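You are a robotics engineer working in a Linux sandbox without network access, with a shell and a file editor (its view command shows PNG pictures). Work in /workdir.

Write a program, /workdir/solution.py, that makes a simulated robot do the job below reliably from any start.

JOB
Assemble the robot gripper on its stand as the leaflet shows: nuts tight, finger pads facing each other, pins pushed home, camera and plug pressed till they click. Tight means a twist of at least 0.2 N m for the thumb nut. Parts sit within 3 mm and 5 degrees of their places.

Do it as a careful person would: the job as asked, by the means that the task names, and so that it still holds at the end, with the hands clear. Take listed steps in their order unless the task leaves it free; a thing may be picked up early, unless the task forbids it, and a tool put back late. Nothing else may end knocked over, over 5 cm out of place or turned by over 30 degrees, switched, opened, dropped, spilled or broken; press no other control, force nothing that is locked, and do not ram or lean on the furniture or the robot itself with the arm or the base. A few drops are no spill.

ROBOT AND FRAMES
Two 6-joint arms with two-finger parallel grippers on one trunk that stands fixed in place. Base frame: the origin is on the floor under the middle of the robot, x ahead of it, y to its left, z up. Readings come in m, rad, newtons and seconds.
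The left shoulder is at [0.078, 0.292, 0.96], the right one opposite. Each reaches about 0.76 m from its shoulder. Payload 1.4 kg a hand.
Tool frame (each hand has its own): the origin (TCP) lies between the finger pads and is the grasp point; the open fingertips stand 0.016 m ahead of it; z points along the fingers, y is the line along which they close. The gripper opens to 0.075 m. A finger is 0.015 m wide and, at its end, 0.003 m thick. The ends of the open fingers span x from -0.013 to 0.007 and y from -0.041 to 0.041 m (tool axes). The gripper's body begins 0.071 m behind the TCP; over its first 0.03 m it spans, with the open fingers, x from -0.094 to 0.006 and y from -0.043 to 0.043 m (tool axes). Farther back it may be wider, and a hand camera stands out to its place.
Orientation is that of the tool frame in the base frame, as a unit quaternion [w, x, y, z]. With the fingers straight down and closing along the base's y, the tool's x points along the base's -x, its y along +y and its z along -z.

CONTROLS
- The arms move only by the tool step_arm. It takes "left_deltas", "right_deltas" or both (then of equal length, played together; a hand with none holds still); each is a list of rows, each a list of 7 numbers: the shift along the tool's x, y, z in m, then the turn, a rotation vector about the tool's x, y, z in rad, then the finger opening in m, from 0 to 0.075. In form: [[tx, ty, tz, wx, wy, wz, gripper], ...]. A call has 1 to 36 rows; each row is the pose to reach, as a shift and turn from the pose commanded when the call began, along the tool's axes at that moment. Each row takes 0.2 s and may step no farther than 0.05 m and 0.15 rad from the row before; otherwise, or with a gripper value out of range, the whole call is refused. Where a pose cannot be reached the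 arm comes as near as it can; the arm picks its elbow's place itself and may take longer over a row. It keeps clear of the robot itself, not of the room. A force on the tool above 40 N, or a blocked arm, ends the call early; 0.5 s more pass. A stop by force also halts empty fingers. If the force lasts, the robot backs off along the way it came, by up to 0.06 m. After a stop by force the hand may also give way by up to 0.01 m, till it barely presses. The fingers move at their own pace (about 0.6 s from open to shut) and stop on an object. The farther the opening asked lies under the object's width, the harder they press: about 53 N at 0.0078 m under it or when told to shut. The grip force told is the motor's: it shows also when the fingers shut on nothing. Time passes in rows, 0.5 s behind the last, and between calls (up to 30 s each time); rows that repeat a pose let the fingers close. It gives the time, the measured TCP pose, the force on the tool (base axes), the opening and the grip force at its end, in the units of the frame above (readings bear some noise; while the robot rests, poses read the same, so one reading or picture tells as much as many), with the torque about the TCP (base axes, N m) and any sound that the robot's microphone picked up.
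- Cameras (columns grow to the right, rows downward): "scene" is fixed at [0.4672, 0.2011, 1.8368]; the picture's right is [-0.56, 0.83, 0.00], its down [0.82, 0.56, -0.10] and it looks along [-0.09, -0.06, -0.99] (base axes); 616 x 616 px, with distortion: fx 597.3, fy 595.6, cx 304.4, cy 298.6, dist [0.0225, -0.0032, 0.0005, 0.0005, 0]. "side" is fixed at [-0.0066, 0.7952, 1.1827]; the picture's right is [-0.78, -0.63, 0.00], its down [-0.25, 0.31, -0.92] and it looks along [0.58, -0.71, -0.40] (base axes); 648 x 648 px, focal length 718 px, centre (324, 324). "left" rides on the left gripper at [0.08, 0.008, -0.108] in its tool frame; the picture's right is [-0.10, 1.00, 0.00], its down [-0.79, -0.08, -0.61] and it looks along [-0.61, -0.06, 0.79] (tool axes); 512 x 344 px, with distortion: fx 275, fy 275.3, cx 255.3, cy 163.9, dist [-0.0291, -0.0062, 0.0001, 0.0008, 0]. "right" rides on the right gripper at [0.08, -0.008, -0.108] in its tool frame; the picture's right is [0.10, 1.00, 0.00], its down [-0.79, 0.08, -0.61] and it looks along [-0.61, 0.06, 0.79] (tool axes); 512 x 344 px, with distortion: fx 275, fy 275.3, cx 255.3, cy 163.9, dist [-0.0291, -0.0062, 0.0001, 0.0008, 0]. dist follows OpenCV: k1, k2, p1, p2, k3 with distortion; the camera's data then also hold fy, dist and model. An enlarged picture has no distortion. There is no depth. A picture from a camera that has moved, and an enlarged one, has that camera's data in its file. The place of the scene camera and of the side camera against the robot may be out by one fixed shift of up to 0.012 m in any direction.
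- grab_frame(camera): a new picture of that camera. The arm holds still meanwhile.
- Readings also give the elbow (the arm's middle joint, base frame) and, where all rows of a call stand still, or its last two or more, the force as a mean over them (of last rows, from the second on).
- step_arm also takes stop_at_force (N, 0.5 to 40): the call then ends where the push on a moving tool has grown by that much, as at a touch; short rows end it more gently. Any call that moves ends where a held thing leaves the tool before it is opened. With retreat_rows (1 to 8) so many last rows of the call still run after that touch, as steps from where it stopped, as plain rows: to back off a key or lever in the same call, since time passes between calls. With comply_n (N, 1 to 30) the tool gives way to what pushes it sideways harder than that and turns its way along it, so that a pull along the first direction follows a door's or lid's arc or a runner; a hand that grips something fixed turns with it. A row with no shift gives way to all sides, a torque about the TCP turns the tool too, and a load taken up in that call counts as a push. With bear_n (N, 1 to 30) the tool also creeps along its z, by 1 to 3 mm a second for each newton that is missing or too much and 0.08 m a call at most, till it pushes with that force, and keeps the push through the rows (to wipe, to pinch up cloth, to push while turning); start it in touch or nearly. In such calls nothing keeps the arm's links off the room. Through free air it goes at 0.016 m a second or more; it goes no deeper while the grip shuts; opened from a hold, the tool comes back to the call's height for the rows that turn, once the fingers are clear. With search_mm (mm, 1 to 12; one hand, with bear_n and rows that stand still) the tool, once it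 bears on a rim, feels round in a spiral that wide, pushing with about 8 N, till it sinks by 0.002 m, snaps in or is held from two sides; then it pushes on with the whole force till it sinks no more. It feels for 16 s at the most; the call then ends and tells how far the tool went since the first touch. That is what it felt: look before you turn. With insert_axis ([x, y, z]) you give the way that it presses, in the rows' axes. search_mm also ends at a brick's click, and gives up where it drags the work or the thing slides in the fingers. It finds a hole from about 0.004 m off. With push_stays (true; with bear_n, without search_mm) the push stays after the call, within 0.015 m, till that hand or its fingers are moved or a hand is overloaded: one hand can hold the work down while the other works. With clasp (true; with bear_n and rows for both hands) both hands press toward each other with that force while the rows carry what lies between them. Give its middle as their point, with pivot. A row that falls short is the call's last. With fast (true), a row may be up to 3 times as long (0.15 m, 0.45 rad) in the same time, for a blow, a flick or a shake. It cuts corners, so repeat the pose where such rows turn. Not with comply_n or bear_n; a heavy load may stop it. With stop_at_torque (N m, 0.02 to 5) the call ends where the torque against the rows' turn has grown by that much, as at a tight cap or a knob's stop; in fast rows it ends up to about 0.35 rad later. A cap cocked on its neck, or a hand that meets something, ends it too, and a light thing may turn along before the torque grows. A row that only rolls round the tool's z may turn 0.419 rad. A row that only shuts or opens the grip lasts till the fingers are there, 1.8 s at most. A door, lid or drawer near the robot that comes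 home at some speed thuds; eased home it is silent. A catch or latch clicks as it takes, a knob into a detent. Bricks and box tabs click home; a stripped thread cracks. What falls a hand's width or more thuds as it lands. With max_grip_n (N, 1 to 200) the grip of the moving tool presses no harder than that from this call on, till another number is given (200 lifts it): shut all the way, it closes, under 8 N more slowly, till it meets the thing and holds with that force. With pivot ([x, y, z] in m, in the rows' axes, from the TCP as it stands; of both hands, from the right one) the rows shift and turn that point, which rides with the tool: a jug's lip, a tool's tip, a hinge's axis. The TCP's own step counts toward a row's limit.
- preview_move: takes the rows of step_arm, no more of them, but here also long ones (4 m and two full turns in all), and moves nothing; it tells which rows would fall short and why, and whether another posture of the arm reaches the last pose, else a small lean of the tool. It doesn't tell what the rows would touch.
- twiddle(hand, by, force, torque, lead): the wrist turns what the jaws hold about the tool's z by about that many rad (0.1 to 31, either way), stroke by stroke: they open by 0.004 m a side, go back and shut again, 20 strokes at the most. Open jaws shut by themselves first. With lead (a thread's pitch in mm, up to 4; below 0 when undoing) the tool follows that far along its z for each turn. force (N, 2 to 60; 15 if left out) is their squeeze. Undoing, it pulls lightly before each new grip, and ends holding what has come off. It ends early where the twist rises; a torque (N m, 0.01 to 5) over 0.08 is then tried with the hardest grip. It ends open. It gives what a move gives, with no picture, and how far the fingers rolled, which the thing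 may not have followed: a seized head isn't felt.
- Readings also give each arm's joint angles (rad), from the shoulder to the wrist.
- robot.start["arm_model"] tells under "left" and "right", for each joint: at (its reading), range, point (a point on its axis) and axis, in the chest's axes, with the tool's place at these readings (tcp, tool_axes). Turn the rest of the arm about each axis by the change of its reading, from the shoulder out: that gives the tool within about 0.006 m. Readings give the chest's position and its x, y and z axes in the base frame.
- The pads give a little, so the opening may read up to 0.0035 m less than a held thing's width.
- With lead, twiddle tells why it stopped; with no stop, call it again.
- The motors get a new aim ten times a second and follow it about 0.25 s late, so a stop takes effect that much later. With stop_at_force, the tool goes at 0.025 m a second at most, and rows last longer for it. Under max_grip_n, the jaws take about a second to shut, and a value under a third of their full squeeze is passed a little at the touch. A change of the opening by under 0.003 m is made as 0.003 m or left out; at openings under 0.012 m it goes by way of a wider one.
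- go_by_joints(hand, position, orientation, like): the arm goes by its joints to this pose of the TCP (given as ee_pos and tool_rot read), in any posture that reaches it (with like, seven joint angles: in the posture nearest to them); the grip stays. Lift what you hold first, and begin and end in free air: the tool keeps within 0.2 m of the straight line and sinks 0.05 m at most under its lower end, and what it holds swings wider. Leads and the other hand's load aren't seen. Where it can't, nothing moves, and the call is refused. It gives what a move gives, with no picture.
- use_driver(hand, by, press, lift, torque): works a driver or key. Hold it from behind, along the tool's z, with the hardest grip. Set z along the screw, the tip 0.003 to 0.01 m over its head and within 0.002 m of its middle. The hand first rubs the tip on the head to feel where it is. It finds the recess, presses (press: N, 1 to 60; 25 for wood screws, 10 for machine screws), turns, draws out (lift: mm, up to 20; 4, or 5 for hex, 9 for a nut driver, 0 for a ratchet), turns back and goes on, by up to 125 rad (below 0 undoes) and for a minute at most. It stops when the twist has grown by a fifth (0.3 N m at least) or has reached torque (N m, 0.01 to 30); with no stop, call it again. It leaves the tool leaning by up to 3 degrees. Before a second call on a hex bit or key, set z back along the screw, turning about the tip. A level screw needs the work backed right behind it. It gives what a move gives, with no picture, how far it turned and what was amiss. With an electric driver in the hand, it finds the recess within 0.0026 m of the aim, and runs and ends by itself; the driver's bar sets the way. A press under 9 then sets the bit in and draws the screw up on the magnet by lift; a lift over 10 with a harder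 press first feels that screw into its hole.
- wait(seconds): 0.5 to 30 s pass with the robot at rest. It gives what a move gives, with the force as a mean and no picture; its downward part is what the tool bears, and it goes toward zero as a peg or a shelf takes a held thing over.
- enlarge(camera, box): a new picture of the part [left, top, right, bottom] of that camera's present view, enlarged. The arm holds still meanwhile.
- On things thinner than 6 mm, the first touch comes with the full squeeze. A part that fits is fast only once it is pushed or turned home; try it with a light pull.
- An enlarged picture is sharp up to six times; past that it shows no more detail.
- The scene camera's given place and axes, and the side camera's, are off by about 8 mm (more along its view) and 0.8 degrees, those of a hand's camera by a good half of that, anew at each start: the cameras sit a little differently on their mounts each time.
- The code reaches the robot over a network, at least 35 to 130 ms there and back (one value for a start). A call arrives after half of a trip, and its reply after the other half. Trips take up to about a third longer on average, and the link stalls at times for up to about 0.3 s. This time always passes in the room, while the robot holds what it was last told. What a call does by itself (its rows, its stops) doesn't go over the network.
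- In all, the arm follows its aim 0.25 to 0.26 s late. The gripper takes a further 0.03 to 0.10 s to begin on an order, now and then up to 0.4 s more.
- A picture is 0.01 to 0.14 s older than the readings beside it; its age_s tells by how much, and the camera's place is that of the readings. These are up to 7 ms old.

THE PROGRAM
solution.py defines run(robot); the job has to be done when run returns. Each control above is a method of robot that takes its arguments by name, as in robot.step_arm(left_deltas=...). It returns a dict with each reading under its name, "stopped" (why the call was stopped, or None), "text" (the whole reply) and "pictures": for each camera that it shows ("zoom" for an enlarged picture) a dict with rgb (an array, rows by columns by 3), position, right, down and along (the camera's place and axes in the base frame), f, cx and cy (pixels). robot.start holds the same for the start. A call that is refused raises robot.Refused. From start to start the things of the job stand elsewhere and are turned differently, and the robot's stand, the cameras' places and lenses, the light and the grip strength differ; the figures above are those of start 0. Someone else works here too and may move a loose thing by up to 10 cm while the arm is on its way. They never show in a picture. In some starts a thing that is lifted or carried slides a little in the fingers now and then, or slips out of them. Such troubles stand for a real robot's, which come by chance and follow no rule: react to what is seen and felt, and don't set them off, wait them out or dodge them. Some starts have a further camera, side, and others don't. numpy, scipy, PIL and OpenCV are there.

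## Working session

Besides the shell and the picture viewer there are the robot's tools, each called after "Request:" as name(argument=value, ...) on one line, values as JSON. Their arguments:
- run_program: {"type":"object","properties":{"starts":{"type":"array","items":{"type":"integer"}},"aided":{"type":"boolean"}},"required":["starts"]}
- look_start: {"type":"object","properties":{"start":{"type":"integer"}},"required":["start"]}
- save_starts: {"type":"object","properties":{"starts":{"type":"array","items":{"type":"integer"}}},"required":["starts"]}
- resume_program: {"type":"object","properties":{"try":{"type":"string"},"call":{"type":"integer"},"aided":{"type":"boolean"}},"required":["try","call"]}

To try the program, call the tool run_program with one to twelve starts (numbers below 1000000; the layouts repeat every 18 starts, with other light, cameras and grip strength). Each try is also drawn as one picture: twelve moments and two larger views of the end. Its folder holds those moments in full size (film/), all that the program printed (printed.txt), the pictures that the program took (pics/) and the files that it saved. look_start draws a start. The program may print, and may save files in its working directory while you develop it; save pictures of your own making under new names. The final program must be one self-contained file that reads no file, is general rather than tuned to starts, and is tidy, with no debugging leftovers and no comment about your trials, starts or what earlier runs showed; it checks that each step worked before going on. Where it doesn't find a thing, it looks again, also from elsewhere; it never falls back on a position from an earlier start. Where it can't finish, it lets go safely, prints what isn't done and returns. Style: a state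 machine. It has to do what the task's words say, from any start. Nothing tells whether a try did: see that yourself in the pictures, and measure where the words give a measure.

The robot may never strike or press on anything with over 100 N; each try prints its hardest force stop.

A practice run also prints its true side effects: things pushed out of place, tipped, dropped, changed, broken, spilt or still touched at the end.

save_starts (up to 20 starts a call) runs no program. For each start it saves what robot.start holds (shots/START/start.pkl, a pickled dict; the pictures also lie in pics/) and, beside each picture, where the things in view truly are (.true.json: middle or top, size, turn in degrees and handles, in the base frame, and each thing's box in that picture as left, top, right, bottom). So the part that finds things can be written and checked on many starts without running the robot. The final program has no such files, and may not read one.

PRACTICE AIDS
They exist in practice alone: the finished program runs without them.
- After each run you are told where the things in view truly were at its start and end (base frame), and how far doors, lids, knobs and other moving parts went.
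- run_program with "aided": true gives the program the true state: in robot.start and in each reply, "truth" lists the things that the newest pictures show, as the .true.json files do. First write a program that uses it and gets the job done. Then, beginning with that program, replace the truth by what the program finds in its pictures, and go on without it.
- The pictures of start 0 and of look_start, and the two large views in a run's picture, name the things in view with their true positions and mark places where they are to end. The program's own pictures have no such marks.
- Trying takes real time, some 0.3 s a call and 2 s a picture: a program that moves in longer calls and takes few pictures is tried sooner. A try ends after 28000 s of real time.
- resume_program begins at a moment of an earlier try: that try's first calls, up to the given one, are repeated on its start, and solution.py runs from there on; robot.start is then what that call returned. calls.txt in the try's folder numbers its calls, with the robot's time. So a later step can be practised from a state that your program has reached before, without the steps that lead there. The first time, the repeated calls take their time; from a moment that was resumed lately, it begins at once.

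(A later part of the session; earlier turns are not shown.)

```bash
cd /workdir; cat src/m_job.py
```

```text
# ---------------------------------------------------------------- moving and looking

SEEN, SURE = 0.33, 0.15


class Worker:
    """The robot's skills."""

    def __init__(self, robot):
        self.world, self.hand = World(robot), None

    def park(self, hand):
        folded = hand.folded(hand.q[0])
        corners = route(self.world, hand, folded)[0] if self.world.room else [hand.q, folded]
        hand.follow(hand.spaced(corners + [hand.parking]))
        self.hand = None

    def travel(self, hand, q, opening=None):
        """Go to some joint readings by a clear way. Only one hand is over the bench at a time."""
        if self.hand is not hand:
            if self.hand:
                self.park(self.hand)
            self.hand = hand
            hand.follow(hand.spaced([hand.q, hand.folded(q[0])]))
        corners, cost = route(self.world, hand, q, opening or 0)
        log('route', len(corners), f'{cost:.1f}')
        hand.follow(hand.spaced(corners), opening)

    def settle(self, hand, goal, near):
        """Move on till the readings tell that the tool is at a pose; the joints' friction makes it fall short."""
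        sag, misses = hand.sag, []
        while len(misses) < 4 and apart(hand.tool.T, goal) > near:
            hand.go(goal)
            misses.append(apart(hand.tool.T, goal))
        if len(misses) == 4 and min(misses) > 3.5 * MM:
            hand.sag = sag
            raise Mishap("something holds the hand back")

    def look(self, hand, *things):
        return [self.world.watch(self.world.eyes[hand], thing) for thing in things]

    def servo(self, hand, goal, things, near):
        """Look and move in turns till the tool is at goal(), which follows what is learnt."""
        for _ in range(3):
            merits = self.look(hand, *things)
            log('servo', off(hand.tool.T, goal()))
            if apart(hand.tool.T, goal()) < near:
                break
            self.settle(hand, goal(), near)
        return merits

    def view(self, target, distance, azimuth=None, hand=None):
        """Bring the camera of the handier hand to where it has a point in view, and return that hand."""
        options = [(*view_posture(self.world, other, target, distance, azimuth), other)
                   for other in ([hand] if hand else self.world.hands)]
        q, cost, hand = min(options, key=lambda option: option[1] + (option[2] is not self.hand))
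        if cost > 20:
            return None
        self.travel(hand, q, OPEN)
        self.world.take_bearings(self.world.eyes[hand])
        return hand

    def look_round(self, hand):
        """Learn all that a hand's camera shows from where it is."""
        world, eye = self.world, self.world.eyes[hand]
        self.look(hand, *world.things)
        world.room.see(world.picture(eye), eye.frame.T)
        world.things = [thing for thing in world.things if thing.trust > -0.25 or thing.fitted]

    def search(self, eye, groups, **how):
        """Look for the things that are still missing, and keep a spare guess of each kind."""
        world = self.world
        for kinds in groups:
            missing = {kind: kind.count - sum(thing.kind is kind and thing.trust > -0.05 for thing in world.things)
                       for kind in kinds}
            if max(missing.values()) > 0:
                for merit, kind, T in world.candidates(eye, kinds, 4 + 3 * sum(map(abs, missing.values())), **how):
                    if missing[kind] > 0 or missing[kind] == 0 and kind.count > 1 and merit > 0.38:
                        missing[kind] -= 1
                        world.add(eye, kind, T)

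    def neighbours(self, thing, count=2):
        """Well-known things next to one; seeing them too tells more exactly where a camera is."""
        others = [other for other in self.world.things if other is not thing and (other.trust > SURE or other.fitted)]
        return sorted(others, key=lambda other: np.linalg.norm(other.middle - thing.middle) - other.kind.radius)[:count]

    def widest(self, hand, thing, width, T, back):
        """The opening that keeps the jaws clearest of a part and of all else as they go in or out at a pose."""
        poses = np.array([T @ pose(-EZ * s * back) for s in (0, 0.3, 0.6)])
        q = hand.reach(poses)[0]
        openings = np.minimum(width + np.array([5, 7, 11, 16, 22, 30]) * MM, OPEN)
        clear = [self.world.clearance(*hand.balls(q, o, at=poses), thing) for o in openings]
        room = [min(hard.min(), piles.min() + 5 * MM, 2 * top.min() + 9 * MM, (o - width) / 2)
                for (hard, piles, top), o in zip(clear, openings)]
        return openings[np.argmax(np.round(room, 4))]

    def farthest(self, hand, T, back, more, opening):
        """How far the empty hand can be drawn back from a pose: by `back`, and by up to `more` where there is room."""
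        backs = back + np.linspace(0, more, 5)
        poses = np.array([T @ pose(-EZ * s) for s in backs])
        q, room = hand.reach(poses)
        clear = np.min(self.world.clearance(*hand.balls(q, opening, at=poses)), 0)
        return backs[max(np.cumprod((room > 0.05) & (clear > min(0.01, clear[0] - MM))).sum() - 1, 0)]

    def grasp(self, hand, thing, grasp, width, skew=pose()):
        """From just behind a part: go in, shut the jaws, and tell whether they hold it as they should."""
        def goal(back=0.0):
            return thing.T @ skew @ grasp @ pose(-EZ * back)

        opening = hand.asked
        hand.go(goal(3 * MM), step=0.008)
        self.servo(hand, goal, [thing], 1.2 * MM)
        hand.grip(0, push=0)
        if not -3.5 * MM < hand.opening - width < 1.5 * MM:
            hand.grip(opening, push=0)
            return False
        local = inv(nudge(grasp, -difference(inv(thing.T @ skew) @ hand.tool.T, grasp) * [1, 0, 1, 0, 1, 0]))
        thing.reset(hand.tool, local, in_jaws(local, 1.2))
        hand.held = thing
        return True

    def let_go(self, hand, back):
        """Open the jaws and draw them back."""
        thing, hand.held = hand.held, None
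        hand.grip(self.widest(hand, thing, hand.opening + MM, hand.tool.T, back), push=0)
        thing.attach(None)
        hand.go(hand.tool.T @ pose(-EZ * back), step=0.008)


# ---------------------------------------------------------------- the job

class Job(Worker):
    """The state machine. Each state is a method that does one thing, checks it and returns the next state."""

    def __init__(self, robot):
        super().__init__(robot)
        self.steps, self.step, self.plan = leaflet(), None, None
        self.banned, self.sought, self.lost_at, self.taken_from = [], set(), None, None

    def loose(self, kind):
        """The parts of a kind that still have to be fitted, the surest first."""
        things = [thing for thing in self.world.things if thing.kind is kind and not thing.fitted]
        return sorted(things, key=lambda thing: -thing.trust)[:sum(s.kind is kind and not s.done for s in self.steps)]

    def lacking(self, kind):
        sure = [thing for thing in self.loose(kind) if thing.trust > SURE and (kind is not BODY or thing.label > 0.3)]
        return len(sure) < sum(step.kind is kind and not step.done for step in self.steps)

    def fitted(self):
        return [step.thing for step in self.steps[::-1] if step.done]

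    def lose(self, thing):
        self.lost_at = thing.middle * [1, 1, 0] + EZ * BENCH
        self.world.things.remove(thing)
        self.sought.discard(thing.kind)
        return self.choose

    # ---- finding the parts

    def find_stand(self):
        world = self.world
        for hand in world.hands:
            self.park(hand)
        for eye in (world.scene, *world.eyes.values()):
            if eye.hand:
                eye.hand.follow(eye.hand.spaced([eye.hand.q, eye.hand.folded(0.5 * eye.hand.side)]))
            found = world.candidates(eye, [STAND], 9)
            if eye.hand:
                self.park(eye.hand)
            if found:
                T = found[0][2]
                T = STAND.resting(EZ, heading(T[:3, 0]) + math.pi * (T[0, 1] < 0), apply(T, STAND.middle))
                world.stand = self.steps[0].thing = Thing(world.belief, STAND, T)
                world.stand.fitted = True
                world.things.append(world.stand)
                world.watch(world.scene, world.stand)
                world.room = Room(T, world.picture(world.scene), world.scene.frame.T)
                return self.survey
        return self.finish

    def survey(self):
        """See the bench from above and from three sides with each hand; this also tells how the arms err."""
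        world, T = self.world, self.world.stand.T
        self.search(world.scene, LOOKALIKES)
        for hand in world.hands:
            for along, back, turn in ((0.05, -0.06, -5), (-0.05, -0.04, -65), (0.22, -0.06, 45)):
                target = apply(T, [-hand.side * along, back, 0.02])
                if self.view(target, 0.38, heading(T[:3, 1]) + hand.side * turn * DEG, hand):
                    world.watch_jaws(hand)
                    self.look_round(hand)
                    self.search(world.eyes[hand], LOOKALIKES)
        return self.choose

    def viewpoints(self):
        """Take up one view after another of where a part may be; yields the eye and how to search with it."""
        world, room, near = self.world, self.world.room, self.lost_at
        if near is not None:
            yield world.scene, dict(near=near)
            for azimuth in (None, 0.8, -0.8):
                if hand := self.view(near, 0.3, azimuth):
                    yield world.eyes[hand], dict(near=near)
        spots = [apply(room.T, [u, -0.03, 0]) for u in np.arange(room.low[0] + 0.1, room.high[0], 0.2)]
        spots.sort(key=lambda spot: np.linalg.norm(spot - (world.stand.middle if near is None else near)))
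        for turn in (0, 0.9, -0.9):
            if self.hand:
                self.park(self.hand)
            yield world.scene, {}
            for spot in spots:
                if hand := self.view(spot, 0.3, heading(room.T[:3, 1]) + turn):
                    yield world.eyes[hand], {}

    def find(self):
        """Search for the first kind of part that is lacking, and take a close look at each doubtful find."""
        world = self.world
        kind = next(step.kind for step in self.steps if self.lacking(step.kind) and step.kind not in self.sought)
        group = [kinds for kinds in LOOKALIKES if kind in kinds]
        views, inspected = self.viewpoints(), []
        while self.lacking(kind):
            doubtful = [thing for thing in self.loose(kind) if inspected.count(thing) < 2 and thing.trust > -0.12
                        and (thing.trust <= SURE or kind is BODY)]
            if doubtful:
                thing = doubtful[0]
                azimuth = heading(thing.T[:3, 1] * np.sign(thing.T[0, 1])) if kind is BODY else 0.6 - 1.2 * inspected.count(thing)
                inspected.append(thing)
                if hand := self.view(thing.middle, 0.16 + thing.kind.radius, azimuth):
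                    self.look(hand, *self.neighbours(thing))
                    world.examine(world.eyes[hand], thing)
            elif (view := next(views, None)) is not None:
                eye, how = view
                if eye.hand:
                    self.look_round(eye.hand)
                self.search(eye, group, thorough=True, **how)
            else:
                self.sought.add(kind)
                break
        self.lost_at = None
        return self.choose

    def check_bench(self):
        """Follow the parts that have been moved, as far as the scene camera shows them."""
        world = self.world
        for thing in [thing for thing in world.things if not thing.fitted and thing.trust > SURE]:
            trust, merit = thing.trust, world.watch(world.scene, thing)
            thing.trust = trust
            if merit is not None and merit < 0.25:
                found = world.candidates(world.scene, [thing.kind], 4, thing.middle, but=thing)
                if found and found[0][0] > 0.45:
                    thing.lay(found[0][2])
                    world.watch(world.scene, thing)
        for thing in world.things:
            if thing.trust > SURE and np.linalg.norm(thing.middle - thing.explained) > 0.005:
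                thing.explained = thing.middle
                world.room.explain(thing.shape, thing.T)

    # ---- deciding

    def move_aside(self):
        """A plan to move a part that the growing assembly would hit or shut in, if there is one."""
        todo = [step for step in self.steps if not step.done]
        for k, step in enumerate(todo[1:], 1):
            ghosts = [Ghost(before.kind, before.goal()) for before in todo[:k]]
            for thing in self.loose(step.kind):
                X = apply(thing.T, thing.shape.cloud)
                gap = min(ghost.shape.distance(apply(inv(ghost.T), X)).min() for ghost in ghosts)
                if gap < 0.08 and thing.trust > SURE and np.linalg.norm(thing.middle - thing.settled) > 0.01:
                    later = Plan(self.world, thing, step, (), ghosts).total if gap > 0.01 else np.inf
                    if later > 8 and (plan := Plan(self.world, thing, step, self.banned, ghosts, True)).total < later - 1:
                        return plan
                    thing.settled = thing.middle
        return None

    def make_way(self, things):
        """A plan to move a part that lies next to one of those that can't be taken, if there is one."""
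        plans = [Plan(self.world, other, step, self.banned, aside=True) for step in self.steps if not step.done
                 for other in self.loose(step.kind) if other.trust > SURE and other not in things
                 and min(np.linalg.norm(other.middle - thing.middle) for thing in things) < 0.07 + other.kind.radius]
        return min((plan for plan in plans if plan.total < np.inf), key=lambda plan: plan.total, default=None)

    def choose(self):
        todo = [step for step in self.steps if not step.done]
        if not todo:
            return self.review
        self.check_bench()
        if any(self.lacking(step.kind) and step.kind not in self.sought for step in todo):
            return self.find
        things = [thing for thing in self.loose(todo[0].kind) if thing.trust > 0]
        todo[0].tries += 1
        if not things or todo[0].tries > 14:
            return self.finish
        self.plan = self.move_aside() or min((Plan(self.world, thing, step, self.banned) for thing in things
                                              for step in todo if step.kind is thing.kind), key=lambda plan: plan.total)
        if self.plan.total == np.inf:
            self.plan = self.make_way(things)
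        if self.plan is None:
            if hand := self.view(things[0].middle, 0.25, todo[0].tries % 3 - 1.0):
                self.look_round(hand)
                self.world.examine(self.world.eyes[hand], things[0])
            return self.choose
        log('PLAN', self.plan.thing.kind.name, self.plan.hand.name, f'{self.plan.total:.1f}', self.plan.final, 'take', (self.plan.thing.T @ self.plan.skew @ self.plan.grasp)[:3, 2], 'leave', (self.plan.end @ self.plan.grasp)[:3, 2], self.plan.end[:3, 3])
        return self.take

    # ---- handling a part

    def take(self):
        world, plan, hand, thing = self.world, self.plan, self.plan.hand, self.plan.thing
        eye, expected = world.eyes[hand], thing.T

        def behind(back):
            return thing.T @ plan.skew @ plan.grasp @ pose(-EZ * back)

        opening = self.widest(hand, thing, plan.width, behind(0), plan.back)
        self.travel(hand, hand.readings_for(behind(self.farthest(hand, behind(0), plan.back, 0.05, opening))), opening)
        world.take_bearings(eye)
        world.watch_jaws(hand)
        self.look(hand, *self.neighbours(thing))
        merit = world.examine(eye, thing)
        if merit is not None and merit < SEEN:
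            return self.lose(thing)
        if apart(expected, thing.T) > 0.01 or self.lacking(BODY) and thing.kind is BODY and BODY not in self.sought:
            return self.choose
        hand.go(behind(plan.back - 5 * MM))
        merit = self.servo(hand, lambda: behind(plan.back - 5 * MM), [thing], 2.5 * MM)[0]
        if merit is not None and merit < 0.2:
            return self.back_off
        self.taken_from = thing.T @ plan.skew
        if not self.grasp(hand, thing, plan.grasp, plan.width, plan.skew):
            return self.back_off
        hand.go(shifted(EZ * 0.035, hand.tool.T), step=0.008)
        return self.carry

    def back_off(self):
        """Leave a part alone that could not be gripped, and avoid that grasp from now on."""
        plan, hand, thing = self.plan, self.plan.hand, self.plan.thing
        self.banned.append((hand, thing.T @ plan.skew @ plan.grasp))
        back = self.farthest(hand, hand.tool.T, 0.02, 0.05, hand.asked)
        hand.go(hand.tool.T @ pose(-EZ * back), step=0.01)
        thing.loosen(at_rest(thing.kind, thing.T, 2, 3))
        merit = self.world.examine(self.world.eyes[hand], thing)
        return self.lose(thing) if merit is not None and merit < SEEN else self.choose

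    def carry(self):
        """See how the part sits in the jaws, and plan anew if that is not as planned."""
        plan, hand, thing = self.plan, self.plan.hand, self.plan.thing
        merit = self.world.examine(self.world.eyes[hand], thing)
        if merit is not None and merit < 0.25:
            return self.put_back
        if apart(inv(thing.local), plan.grasp) > 5 * MM:
            plan = Plan(self.world, thing, plan.step, self.banned, plan.ghosts, plan.aside)
            if plan.total == np.inf:
                return self.put_back
            self.plan = plan
        return self.bring if plan.final else self.set_down

    def put_back(self):
        self.banned.append((self.plan.hand, self.taken_from @ self.plan.grasp))
        self.plan.end = self.taken_from
        return self.set_down

    def set_down(self):
        plan, hand, thing = self.plan, self.plan.hand, self.plan.thing

        def over(height):
            return shifted(EZ * height, plan.end) @ inv(thing.local)

        self.travel(hand, hand.readings_for(over(0.03)))
        self.world.examine(self.world.eyes[hand], thing)
        self.look(hand, *self.neighbours(thing))
        self.servo(hand, lambda: over(4 * MM), [thing], 1.5 * MM)
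        hand.go(over(0), step=0.002, push=hand.pushing(-2 * EZ, thing.middle))
        log('down', off(plan.end, thing.T))
        T, label = shifted((thing.middle - apply(plan.end, thing.kind.middle)) * [1, 1, 0], plan.end), thing.label
        self.let_go(hand, plan.back)
        thing.lay(T)
        thing.label = label
        merit = self.world.examine(self.world.eyes[hand], thing)
        return self.lose(thing) if merit is not None and merit < SEEN else self.choose

    # ---- fitting a part

    def tool_for(self, out, aside=pose()):
        """The tool's pose that holds the part so far out of its seat."""
        return self.plan.step.goal(out) @ aside @ inv(self.plan.thing.local)

    def push(self, force):
        return self.plan.hand.pushing(-force * self.plan.step.goal()[:3, 2], self.plan.thing.T[:3, 3])

    def offset(self):
        return difference(self.plan.step.goal(), self.plan.thing.T)

    def bring(self):
        """Bring the part over its seat."""
        plan, step, hand, thing = self.plan, self.plan.step, self.plan.hand, self.plan.thing
        twin = min(thing.kind.twins(), key=lambda twin: apart(plan.end @ twin, step.goal()))
        thing.shift_by(twin)
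        plan.grasp, plan.end, self.taken_from = inv(twin) @ plan.grasp, step.goal(), self.taken_from @ twin
        self.travel(hand, hand.readings_for(self.tool_for(step.depth + 0.015)))
        before = thing.local
        self.world.examine(self.world.eyes[hand], thing)
        if apart(before, thing.local) > 4 * MM:
            return self.carry
        self.look(hand, *self.fitted())
        return self.enter

    def enter(self):
        """Start the part into its seat: straight at first, then feeling round in a widening spiral."""
        step, hand, thing = self.plan.step, self.plan.hand, self.plan.thing
        for attempt in range(3):
            hand.go(self.tool_for(step.depth + 4 * MM), step=0.008)
            if attempt:
                thing.loosen(in_jaws(thing.local, 0.5))
                self.world.examine(self.world.eyes[hand], thing)
            self.look(hand, *self.fitted())
            self.servo(hand, lambda: self.tool_for(step.depth + 3 * MM), [thing, step.host.thing], 0.9 * MM)
            if DEV.get('stop') is step.kind: return None
            hand.go(self.tool_for(step.depth - 7 * MM), step=0.002, push=0)
            hand.go(self.tool_for(step.depth - 7 * MM), push=self.push(1.5))
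            for half in range(6 + 3 * attempt):
                log('at', half, off(step.goal(), thing.T))
                if self.offset()[2] < step.depth - 3.8 * MM:
                    M = pose(self.offset()[:3] * [-1, -1, 0] @ step.seat[:3, :3].T) @ thing.seen_from(step.host.thing)[0]
                    self.world.belief.learn(thing, step.host.thing, M, np.diag([1, 1, 0, 0, 0, 0]) / MM ** 2, np.zeros(6))
                    return self.screw if step.kind is NUT else self.press
                turns = (half + np.arange(1, 7) / 6) * math.pi
                spiral = [pose(rot(EZ * turn) @ EX * (1.8 + 0.14 * turn) * MM) for turn in turns]
                hand.go(*[self.tool_for(step.depth - 7 * MM, aside) for aside in spiral], push=0)
        hand.go(self.tool_for(step.depth + 0.012), step=0.008)
        return self.put_back

    def press(self):
        """Push the part home, harder and with a little rocking if it sticks."""
        step, hand, thing = self.plan.step, self.plan.hand, self.plan.thing
        hand.go(self.tool_for(0), step=0.004, push=0)
        log('at', off(step.goal(), thing.T))
        for share in (1, 1.25, 1.5):
            for force in np.linspace(0, share * step.push, 4)[1:]:
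                hand.go(self.tool_for(0), push=self.push(force))
                log('at', round(force), off(step.goal(), thing.T))
            hand.follow(np.array([hand.q] * 4), push=[self.push(s * share * step.push) for s in (0.7, 0.4, 0.2, 0.05)])
            hand.go(self.tool_for(0), push=self.push(1))
            thing.loosen(in_jaws(thing.local, 0.5))
            self.world.examine(self.world.eyes[hand], thing)
            self.look(hand, *self.fitted())
            log('at', off(step.goal(), thing.T))
            if self.offset()[2] < 1.2 * MM:
                break
            rocking = [turned(rot(EZ * turn) @ EX * 2 * DEG, EZ * step.depth / 2) for turn in np.arange(12) * math.pi / 3]
            hand.go(*[self.tool_for(0, aside) for aside in rocking], push=self.push(step.push / 2))
        return self.release

    def screw(self):
        """Turn the nut down stroke by stroke, till the twist stops two strokes running."""
        step, hand, thing = self.plan.step, self.plan.hand, self.plan.thing
        (low, high), width = step.turns, self.plan.width

        def arc(end):
            begin = self.offset()[5]
            turns = np.linspace(begin, end, int(abs(end - begin) / 0.135) + 2)[1:]
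            return np.array([hand.readings_for(self.tool_for(step.out, turned(EZ * turn))) for turn in turns])

        step.out, stops = min(step.out, THREAD), 0
        hand.follow(arc(low), push=self.push(2))
        for _ in range(int((step.out / PITCH + 2.5) * 2 * math.pi / (high - low))):
            hand.follow(np.vstack([[hand.q] * 2, arc(high)]), width + 0.011)
            self.settle(hand, self.tool_for(step.out, turned(EZ * high)), 2.5 * MM) if apart(hand.tool.T, self.tool_for(step.out, turned(EZ * high))) > 4 * MM else None
            log('at back', off(step.goal(step.out), thing.T))
            stopped = hand.follow(np.vstack([[hand.q] * 2, arc(low)]), 0, push=0, stop_at_torque=TIGHT)["stopped"]
            turn = high - self.offset()[5]
            step.out = max(step.out - PITCH * turn / (2 * math.pi), 0)
            log('at stroke', round(turn / DEG), bool(stopped), off(step.goal(step.out), thing.T))
            stops = stops + 1 if stopped else 0
            if stops > 1 and turn < 40 * DEG:
                break
        hand.follow(np.array([hand.q] * 2), width + 0.011, push=0)
        hand.follow(arc(0))
        return self.release

    def release(self):
        step, hand, thing = self.plan.step, self.plan.hand, self.plan.thing
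        step.out = float(np.clip(self.offset()[2], 0, step.depth)) if step.kind is not NUT else step.out
        self.let_go(hand, self.plan.back)
        return self.check

    def gauge(self, step, thing):
        """How far a part stands out of its seat, seen from here or from elsewhere; None if it doesn't show there."""
        thing.reset(step.host.thing, step.seat @ pose(EZ * step.out), spread([0.35, 0.35, 2.5], 0.6))
        hand, shows = self.hand, False
        for turn in (None, -0.6, 0.6):
            if turn is not None:
                hand = self.view(thing.middle, 0.17 + thing.kind.radius, heading(self.world.stand.T[:3, 1]) + turn)
            if hand:
                self.look(hand, *[other for other in self.fitted() if other is not thing])
                shows |= (self.look(hand, thing)[0] or 0) > 0.35
                log('seat', off(step.goal(), thing.T), np.sqrt(thing.doubt(step.host.thing)[2, 2]) / MM)
                if shows and thing.doubt(step.host.thing)[2, 2] < (0.7 * MM) ** 2:
                    break
        return difference(step.goal(), thing.T)[2] if shows else None

    def check(self):
        step, thing = self.plan.step, self.plan.thing
        out = self.gauge(step, thing)
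        if out is None:
            return self.lose(thing)
        step.out, step.tries = out, step.tries + 1
        if out > 1.5 * MM and step.tries < 14:
            return self.regrip
        step.thing, thing.fitted = thing, True
        self.banned = []
        return self.choose

    def regrip(self):
        """Take hold again of a part that is not quite home."""
        plan, hand, thing = self.plan, self.plan.hand, self.plan.thing
        tool = thing.T @ plan.grasp
        self.travel(hand, hand.readings_for(tool @ pose(-EZ * plan.back)), self.widest(hand, thing, plan.width, tool, plan.back))
        self.look(hand, *self.fitted())
        self.servo(hand, lambda: thing.T @ plan.grasp @ pose(-EZ * plan.back), [thing], 2.5 * MM)
        if not self.grasp(hand, thing, plan.grasp, plan.width):
            hand.go(tool @ pose(-EZ * plan.back), step=0.008)
            return self.check
        return self.screw if thing.kind is NUT else self.press

    # ---- mishaps and the end

    def recover(self):
        """After a mishap: with the part still in hand, carry on with it; else get clear and look again."""
        hand = self.hand
        self.choose_tries = 0
        return None

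    def review(self):
        return self.finish

    def finish(self):
        if self.hand:
            self.park(self.hand)
        for step in self.steps:
            if not step.done:
                print(f"Not done: the {step.kind.name} is not fitted.")
        return None
```

```bash
cd /workdir; cat src/c_model.py src/e_parts.py src/l_steps.py
```

```text
# ---------------------------------------------------------------- shapes

COLOURS = ["table", "blue", "red", "yellow", "brass", "orange", "white", "black", "metal"]
TABLE, BLUE, RED, YELLOW, BRASS, ORANGE, WHITE, BLACK, METAL = range(9)
OUTLINE, CREASE, MARK = range(3)


class Shape:
    """A thing made of rounded boxes. Sizes are given in mm and kept in m.

    An edge sample is a row of `rows`: core point, tangent, the normals of the two faces that meet there, the
    radius that rounds it, whether it is a mark, its colour, its solid, and its weights as an outline and as a
    crease. A mark is a line drawn on one face; its second normal points away from the darker side.
    """

    def __init__(self, step=1.0):
        self.step = step
        self.rows = np.zeros((0, 18))
        self.faces = np.zeros((0, 7))
        self.solids, self.boxes = [], []
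        self.cloud = np.zeros((0, 3))

    def _edges(self, T, core, tangent, n1, n2, radius, colour, weights, mark=False):
        core = np.atleast_2d(core)
        R = T[:3, :3].T
        parts = [apply(T, core * MM)] + [np.broadcast_to(v, core.shape) @ R for v in (tangent, n1, n2)]
        rest = np.tile([radius * MM, mark, colour, len(self.solids) - 1, *weights], (len(core), 1))
        self.rows = np.vstack([self.rows, np.hstack(parts + [rest])])

    def _ring(self, a, b, corner):
        """Points and outward normals round a rectangle of half sizes a and b with round corners."""
        points, normals = [], []
        for k in range(4):
            n = rot(EZ * k * math.pi / 2) @ EX
            t = np.cross(EZ, n)
            out, half = (a, b - corner) if k % 2 == 0 else (b, a - corner)
            count = int(2 * half / self.step + 0.13)
            for s in (np.arange(count) + 0.5) / max(count, 1) * 2 - 1:
                points.append(n * out + t * half * s)
                normals.append(n)
            count = max(int(corner * math.pi / 2 / self.step), 3) if corner > 1.9 else 0
            for s in (np.arange(count) + 0.5) / max(count, 1) * math.pi / 2:
                m = n * math.cos(s) + t * math.sin(s)
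                points.append(n * (out - corner) + t * half + m * corner)
                normals.append(m)
        return np.array(points), np.array(normals)

    def box(self, size, at, colour, corner=0.0, fillet=0.0, R=None, ends=(1, 1), creases=(0, 0, 0)):
        """A box with its middle at `at`. `corner` rounds it about its z, `fillet` rounds its two ends.

        `ends` weighs the rims of its bottom and top as outlines; `creases` weighs them and its sides as inner edges.
        """
        a, b, c = np.array(size, float) / 2
        T = pose(np.array(at, float) * MM, R)
        corner = max(corner, fillet)
        turns = np.arange(16 if corner > 1.9 else 4) * (math.pi / 8 if corner > 1.9 else math.pi / 2)
        N = np.vstack([np.stack([np.cos(turns), np.sin(turns), 0 * turns], 1), EZ, -EZ])
        far = np.abs(N) @ [a - corner, b - corner, c] + corner * (N[:, 2] == 0)
        N = N @ T[:3, :3].T
        self.solids.append((N, far * MM + N @ T[:3, 3], T[:3, 3], math.sqrt(a * a + b * b + c * c) * MM))
        self.boxes.append((inv(T), np.array([a - corner, b - corner, c]) * MM, corner * MM))
        P, n = self._ring(a, b, corner)
        for sign, weights in zip((-1, 1), zip(ends, creases)):
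            if any(weights):
                self._edges(T, P - n * fillet + EZ * sign * (c - fillet), np.cross(EZ, n), EZ * sign, n, fillet, colour, weights)
        count = max(int(2 * (c - fillet) / self.step + 0.13), 1)
        z = ((np.arange(count) + 0.5) / count * 2 - 1) * (c - fillet)
        for sx, sy in ((1, 1), (1, -1), (-1, 1), (-1, -1)):
            core = np.stack([0 * z + sx * (a - corner), 0 * z + sy * (b - corner), z], 1)
            self._edges(T, core, EZ, EX * sx, EY * sy, corner, colour, (1, creases[2]))
        faces = [np.hstack([P + EZ * h, n]) for h in z[len(z) // 6::max(len(z) // 3, 1)]]
        for sign in (-1, 1):
            faces += [np.hstack([P * s + EZ * sign * c, 0 * P + EZ * sign])[::2] for s in (0.85, 0.6)]
        faces = np.vstack(faces)[::2]
        faces = np.hstack([apply(T, faces[:, :3] * MM), faces[:, 3:] @ T[:3, :3].T, 0 * faces[:, :1] + colour])
        self.faces = np.vstack([self.faces, faces])
        rim = np.vstack([P[::max(int(4 / self.step), 1)], P[::max(int(4 / self.step), 1)] * 0.5])
        levels = np.linspace(-c, c, int(2 * c / 8) + 2)
        self.cloud = np.vstack([self.cloud] + [apply(T, (rim + EZ * h) * MM) for h in levels])
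        return self

    def rod(self, width, low, high, colour, at=(0, 0), fillet=0.0, **more):
        return self.box((width, width, high - low), (*at, (low + high) / 2), colour, width / 2, fillet, **more)

    def mark(self, size, at, colour, corner=0.0, R=None, dark_inside=True):
        """The rim of a hole or a patch on a face of the last solid; the face looks along the mark's z."""
        P, n = self._ring(size[0] / 2, size[1] / 2, corner)
        self._edges(pose(np.array(at, float) * MM, R), P, np.cross(EZ, n), EZ, n if dark_inside else -n, 0, colour,
                    (1, 1), True)
        return self

    def patch(self, size, at, colour, R):
        """A light patch on a face of the last solid."""
        T = pose(np.array(at, float) * MM, R)
        spots = np.stack(np.meshgrid(np.linspace(-0.45, 0.45, 12), np.linspace(-0.4, 0.4, 6), [0]), -1).reshape(-1, 3)
        under = (np.abs(apply(inv(T), self.faces[:, :3])) < np.array([*size, 2]) * MM / 2).all(1)
        faces = np.hstack([apply(T, spots * [*size, 0] * MM), 0 * spots + R[:, 2], 0 * spots[:, :1] + colour])
        self.faces = np.vstack([self.faces[~under], faces])
        return self.mark(size, at, colour, R=R, dark_inside=False)

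    def line(self, a, b, facing, outward):
        """A straight dark outline from a to b that shows from the side `facing`."""
        a, b = np.array(a, float), np.array(b, float)
        count = max(int(np.linalg.norm(b - a) / self.step), 2)
        core = a + (b - a) * np.linspace(0.12, 0.88, count)[:, None]
        self._edges(pose(), core, unit(b - a), unit(facing), unit(outward), 0, BLACK, (1, 1), True)
        return self

    def hole(self, width, at, colour, **more):
        return self.mark((width, width), at, colour, width / 2, **more)

    def distance(self, X):
        """How far points given in its frame lie outside the shape."""
        out = np.full(len(X), np.inf)
        for into, half, corner in self.boxes:
            x, y, z = (np.abs(apply(into, X)) - half).T
            flat = np.hypot(x.clip(0), y.clip(0)) + np.maximum(x, y).clip(None, 0) - corner
            out = np.minimum(out, np.hypot(flat.clip(0), z.clip(0)) + np.maximum(flat, z).clip(None, 0))
        return out


def hull(points):
    """The convex solid round some points."""
    planes = np.unique(ConvexHull(points).equations.round(6), axis=0)
    middle = points.mean(0)
    return planes[:, :3], -planes[:, 3], middle, np.linalg.norm(points - middle, axis=1).max()


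def hidden(points, eye, solids, own=None, margin=-0.25 * MM):
    """Which points lie behind one of the convex solids (normals, offsets, middle, radius) as seen from `eye`."""
    out = np.zeros(len(points), bool)
    ray = eye - points
    length = np.linalg.norm(ray, axis=1) + 1e-9
    for k, (N, far, middle, radius) in enumerate(solids):
        to = middle - points
        miss = (to * to).sum(1) - ((to * ray).sum(1) / length) ** 2
        near = np.flatnonzero((miss < (radius + abs(margin)) ** 2) & ~out & (True if own is None else own != k))
        if len(near):
            gap, rate = far + margin - points[near] @ N.T, ray[near] @ N.T
            s = gap / np.where(np.abs(rate) < 1e-12, 1e-12, rate)
            enter = np.where(rate < 0, s, 0).max(1)
            leave = np.where(rate >= 0, s, 1).min(1)
            out[near] = enter < leave
    return out


def moved(solids, T):
    R, p = T[:3, :3], T[:3, 3]
    return [(N @ R.T, far + N @ R.T @ p, R @ middle + p, radius) for N, far, middle, radius in solids]


def visible_edges(shape, eye, blockers, skip):
    """The edge samples that show from `eye`, all in the shape's frame: point, tangent, outward way, kind, colour, weight."""
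    rows = shape.rows[::skip]
    core, tangent, n1, n2 = rows[:, 0:3], rows[:, 3:6], rows[:, 6:9], rows[:, 9:12]
    radius, mark = rows[:, 12:13], rows[:, 13] > 0
    view = eye - core
    view /= np.linalg.norm(view, axis=1, keepdims=True)
    f1, f2 = (n1 * view).sum(1), (n2 * view).sum(1)
    outline = ~mark & (f1 * f2 <= 0)
    weight = np.where(outline, rows[:, 16], rows[:, 17])
    keep = (weight > 0) & (outline | (mark & (f1 > 0.25)) | (~mark & (f1 > 0.02) & (f2 > 0.02)))
    across = np.cross(tangent, view)
    size = np.linalg.norm(across, axis=1, keepdims=True)
    keep &= size[:, 0] > 0.2
    across *= np.sign((across * np.where(mark[:, None], n2, n1 + n2)).sum(1, keepdims=True)) / (size + 1e-9)
    points = core + radius * np.where(outline[:, None], across, (n1 + n2) * math.sqrt(0.5))
    keep = np.flatnonzero(keep)
    keep = keep[~hidden(points[keep] + 0.3 * MM * across[keep] * outline[keep, None], eye,
                        shape.solids, rows[keep, 15].astype(int), -0.1 * MM)]
    keep = keep[~hidden(points[keep], eye, blockers, None, 0.0)]
    kind = np.where(outline, OUTLINE, np.where(mark, MARK, CREASE))
    return points[keep], tangent[keep], across[keep], kind[keep], rows[keep, 14].astype(int), weight[keep]


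def in_the_way(solids, middle, radius):
    """Those solids that may hide a ball from an eye at the origin."""
    far = np.linalg.norm(middle)
    return [solid for solid in solids if (along := solid[2] @ middle / far) < far + radius + solid[3]
            and np.linalg.norm(solid[2] - along * middle / far) < solid[3] + 1.2 * radius * max(along + solid[3], 0) / far]


# ---------------------------------------------------------------- the parts

BENCH = 0.72
FRONT = rot(EX * math.pi / 2)


class Kind:
    """One kind of part: its shape, the axes that can point up at rest, and where it can be gripped.

    `spin` tells how many turns about its z leave it looking the same (0: it is round). A grip is the closing
    axis, the width there (mm), the middle of the grip (mm) and how much less it is liked.
    """

    def __init__(self, name, shape, colour, count, spin, rests, rare_rests=(), grips=(), set_downs=()):
        self.name, self.shape, self.colour, self.count, self.spin = name, shape, colour, count, spin
        self.rests, self.rare_rests, self.grips = list(rests), list(rare_rests), list(grips)
        self.set_downs = list(set_downs or rests)
        low, high = shape.cloud.min(0), shape.cloud.max(0)
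        self.middle, self.size = (low + high) / 2, high - low
        self.radius = np.linalg.norm(self.size) / 2

    def resting(self, up, yaw, spot):
        """The pose on the bench with the axis `up` upward and the middle over `spot`."""
        tip = np.cross(up, EZ)
        R = rot(EZ * yaw) @ rot(unit(tip) * math.acos(up[2]) if tip.any() else EX * math.acos(up[2]))
        middle = R @ self.middle
        return pose([spot[0] - middle[0], spot[1] - middle[1], BENCH - (self.shape.cloud @ R[2]).min()], R)

    def twins(self):
        """The turns about its z that change nothing."""
        count = self.spin or 24
        return [turned(EZ * 2 * math.pi * k / count) for k in range(count)]


PLATE = dict(ends=(0.3, 1), creases=(0, 1, 0))


def stand_shape():
    shape = Shape(1.5).box((110, 80, 6), (0, 0, 3), BLACK, fillet=0.8, ends=(0.5, 1))
    for x, y in ((1, 1), (1, -1), (-1, 1), (-1, -1)):
        shape.hole(7.5, (46.2 * x, 31 * y, 6.2), METAL, dark_inside=False)
    shape.rod(57.5, 6, 25, BLACK, ends=(0, 0.5))
    shape.box((140, 43.8, 9.8), (0, 0, 36.9), METAL, fillet=0.6, ends=(0.6, 1), creases=(0, 0.6, 0))
    for x in (-57, 57):
        shape.rod(5.8, 41.8, 83.7, METAL, at=(x, 0), fillet=1.2, ends=(0, 1))
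    return shape


def spacer_shape():
    shape = Shape(1.5).box((140, 44, 12), (0, 0, 6), WHITE, 6.4, 0.4, **PLATE)
    return shape.hole(6, (-57, 0, 11.2), WHITE).hole(6, (57, 0, 11.2), WHITE)


def bracket_shape():
    shape = Shape(1.5).box((140, 44, 10), (0, 0, 5), BLUE, 6.4, 0.6, ends=(0.6, 1), creases=(0, 0.4, 0))
    shape.hole(7.6, (-57, 0, 10), BLUE).hole(7.6, (57, 0, 10), BLUE)
    shape.box((51.4, 54.7, 10), (0, -48.35, 5), BLUE, ends=(0.6, 1), creases=(0, 0.4, 0))
    return shape.mark((26, 16), (0, -56, 10), BLUE)


def body_shape():
    shape = Shape(1.5).box((140, 44, 7.7), (0, 0, 3.85), BLACK, 6.2, 0.6)
    shape.hole(7.4, (-57, 0, 7.7), BLACK).hole(7.4, (57, 0, 7.7), BLACK)
    shape.box((57.6, 44, 42), (0, 0, 25), BLACK, fillet=3.8, ends=(0, 1))
    shape.patch((44.6, 20.7), (0, -22.1, 26.6), WHITE, FRONT)
    for x in (-17, 17):
        shape.box((20.1, 29.9, 20), (x, 0, 56), METAL, fillet=0.3, creases=(0, 0.4, 0.3))
        shape.mark((10.4, 14.6), (x, 0, 66), METAL).hole(4.8, (x, -15, 57.1), METAL, R=FRONT)
    return shape


def nut_shape():
    shape = Shape().rod(20, 0, 5, BRASS, ends=(0.5, 0))
    return shape.rod(25.8, 5, 26, BRASS, ends=(0.5, 1), creases=(0, 0.6, 0)).hole(6.6, (0, 0, 26), BRASS)


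def finger_shape():
    shape = Shape().box((9.8, 14, 20), (0, 0, 10), METAL, fillet=0.6, ends=(1, 0), creases=(0.2, 0, 0.2))
    shape.hole(5.8, (0, -7, 10), METAL, R=FRONT).hole(5.8, (0, 7, 10), METAL, R=FRONT.T)
    shape.box((13.8, 18.1, 48.4), (0, 0, 44.2), METAL, fillet=1.2, creases=(0.1, 0.5, 0.2))
    return shape.box((4, 16.3, 27), (7.9, 0, 53.5), BLUE, fillet=0.8)


def pin_shape():
    return Shape().box((15, 15, 22), (0, 0, 41), RED, fillet=2.5).rod(5, 0, 30, METAL, fillet=0.8, ends=(1, 0))


def camera_shape():
    shape = Shape().box((24.2, 14.2, 9), (0, 0, -4.5), BLACK, fillet=1.0, ends=(1, 0))
    shape.box((52.1, 32.1, 26), (0, 0, 13), YELLOW, 4, 1.2).hole(12.2, (14, 0, 26), YELLOW)
    return shape.rod(20, 26, 30.8, BLACK, at=(-11, 0), fillet=0.6)


def plug_shape():
    shape = Shape().rod(9.9, 0, 8.5, METAL, fillet=0.8, ends=(1, 0)).rod(14.8, 8.5, 19.4, METAL, fillet=0.3)
    return shape.rod(14.2, 19.4, 32.9, ORANGE, fillet=3.2, ends=(0, 1))


def tray_shape():
    shape = Shape(1.5).box((170, 44, 12), (0, 0, 6), WHITE, 4, 0.6, **PLATE).mark((26, 16), (36, 0, 12), WHITE)
    return shape.mark((11.5, 15.5), (-66, 0, 12), WHITE).mark((11.5, 15.5), (-22, 0, 12), WHITE)


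def holder_shape():
    return Shape().box((28, 28, 10), (0, 0, 5), WHITE, 4, **PLATE).hole(10.7, (0, 0, 10), WHITE)


STAND = Kind("stand", stand_shape(), METAL, 1, 2, [EZ])
TRAY = Kind("tray", tray_shape(), WHITE, 1, 1, [EZ])
HOLDER = Kind("holder", holder_shape(), WHITE, 1, 4, [EZ])
SPACER = Kind("spacer plate", spacer_shape(), WHITE, 1, 2, [EZ], [EY], [(EY, 44, (0, 0, 6), 0), (EY, 44, (25, 0, 6), 0.5)])
BRACKET = Kind("camera bracket", bracket_shape(), BLUE, 1, 1, [EZ], [],
               [(EY, 44, (40, 0, 5), 0), (EY, 44, (-40, 0, 5), 0), (EX, 52, (0, -38, 5), 0.5)])
BODY = Kind("gripper body", body_shape(), BLACK, 1, 1, [EZ], [EY, -EY],
            [(EY, 44, (0, 0, 34), 0), (EX, 58, (0, 0, 34), 0.2)])
NUT = Kind("thumb nut", nut_shape(), BRASS, 2, 0, [EZ], [-EZ, EY], [(EX, 26, (0, 0, 16), 0)])
FINGER = Kind("padded finger", finger_shape(), BLUE, 2, 1, [EZ, EY, -EY, EX], [-EZ, -EX],
              [(EY, 18, (0, 0, 56), 0), (EX, 17, (1.5, 0, 57), 0.2)], [EZ, EY, -EY])
PIN = Kind("lock pin", pin_shape(), RED, 2, 4, [EY], [-EZ], [(EX, 15, (0, 0, 43), 0)])
CAMERA = Kind("wrist camera", camera_shape(), YELLOW, 1, 1, [EY, -EY], [EZ, EX, -EX],
              [(EX, 52, (0, 0, 13), 0), (EY, 32, (0, 0, 14), 0)], [EY, -EY, EZ])
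PLUG = Kind("link plug", plug_shape(), ORANGE, 1, 0, [EY], [EZ, -EZ], [(EX, 14.5, (0, 0, 22), 0)])
LOOKALIKES = [[BRACKET], [BODY], [TRAY, SPACER], [CAMERA], [PIN], [HOLDER, NUT], [PLUG], [FINGER]]


# ---------------------------------------------------------------- the leaflet

THREAD, PITCH, TIGHT = 6.2 * MM, 1 * MM, 0.3


class Step:
    """One part of the leaflet: its seat on a host (mm), how deep it goes in along its own z, and how hard (N)."""

    def __init__(self, kind, host, at, depth, push, R=None, turns=()):
        self.kind, self.host, self.seat = kind, host, pose(np.array(at) * MM, R)
        self.depth, self.push, self.turns = depth * MM, push, turns
        self.thing, self.out, self.tries = None, self.depth, 0

    @property
    def done(self):
        return self.thing is not None and self.thing.fitted

    def goal(self, out=0.0):
        return (self.host.thing.T if self.host.done else self.host.goal()) @ self.seat @ pose(EZ * out)

    def place(self):
        poses = [self.goal() @ twin for twin in self.kind.twins()]
        return Place(poses, poses[0][:3, 2] * (self.depth + 8 * MM), self.turns)


def leaflet():
    stand = Step(STAND, None, (0, 0, 0), 0, 0)
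    spacer = Step(SPACER, stand, (0, 0, 41.8), 42, 8)
    bracket = Step(BRACKET, stand, (0, 0, 53.8), 30, 8)
    body = Step(BODY, stand, (0, 0, 63.8), 20, 8)
    nuts = [Step(NUT, stand, (x, 0, 71.5), 12, 4, turns=(-0.8, 0.8)) for x in (-57, 57)]
    fingers = [Step(FINGER, body, (x, 0, 46.2), 20, 8, rot(EZ * math.pi * (x > 0))) for x in (-17, 17)]
    pins = [Step(PIN, body, (x, 15, 57.1), 30, 20, FRONT) for x in (-17, 17)]
    camera = Step(CAMERA, bracket, (0, -56, 10), 9, 25)
    plug = Step(PLUG, camera, (14, 0, 17.5), 8.5, 25)
    return [stand, spacer, bracket, body, *nuts, *fingers, *pins, camera, plug]
```

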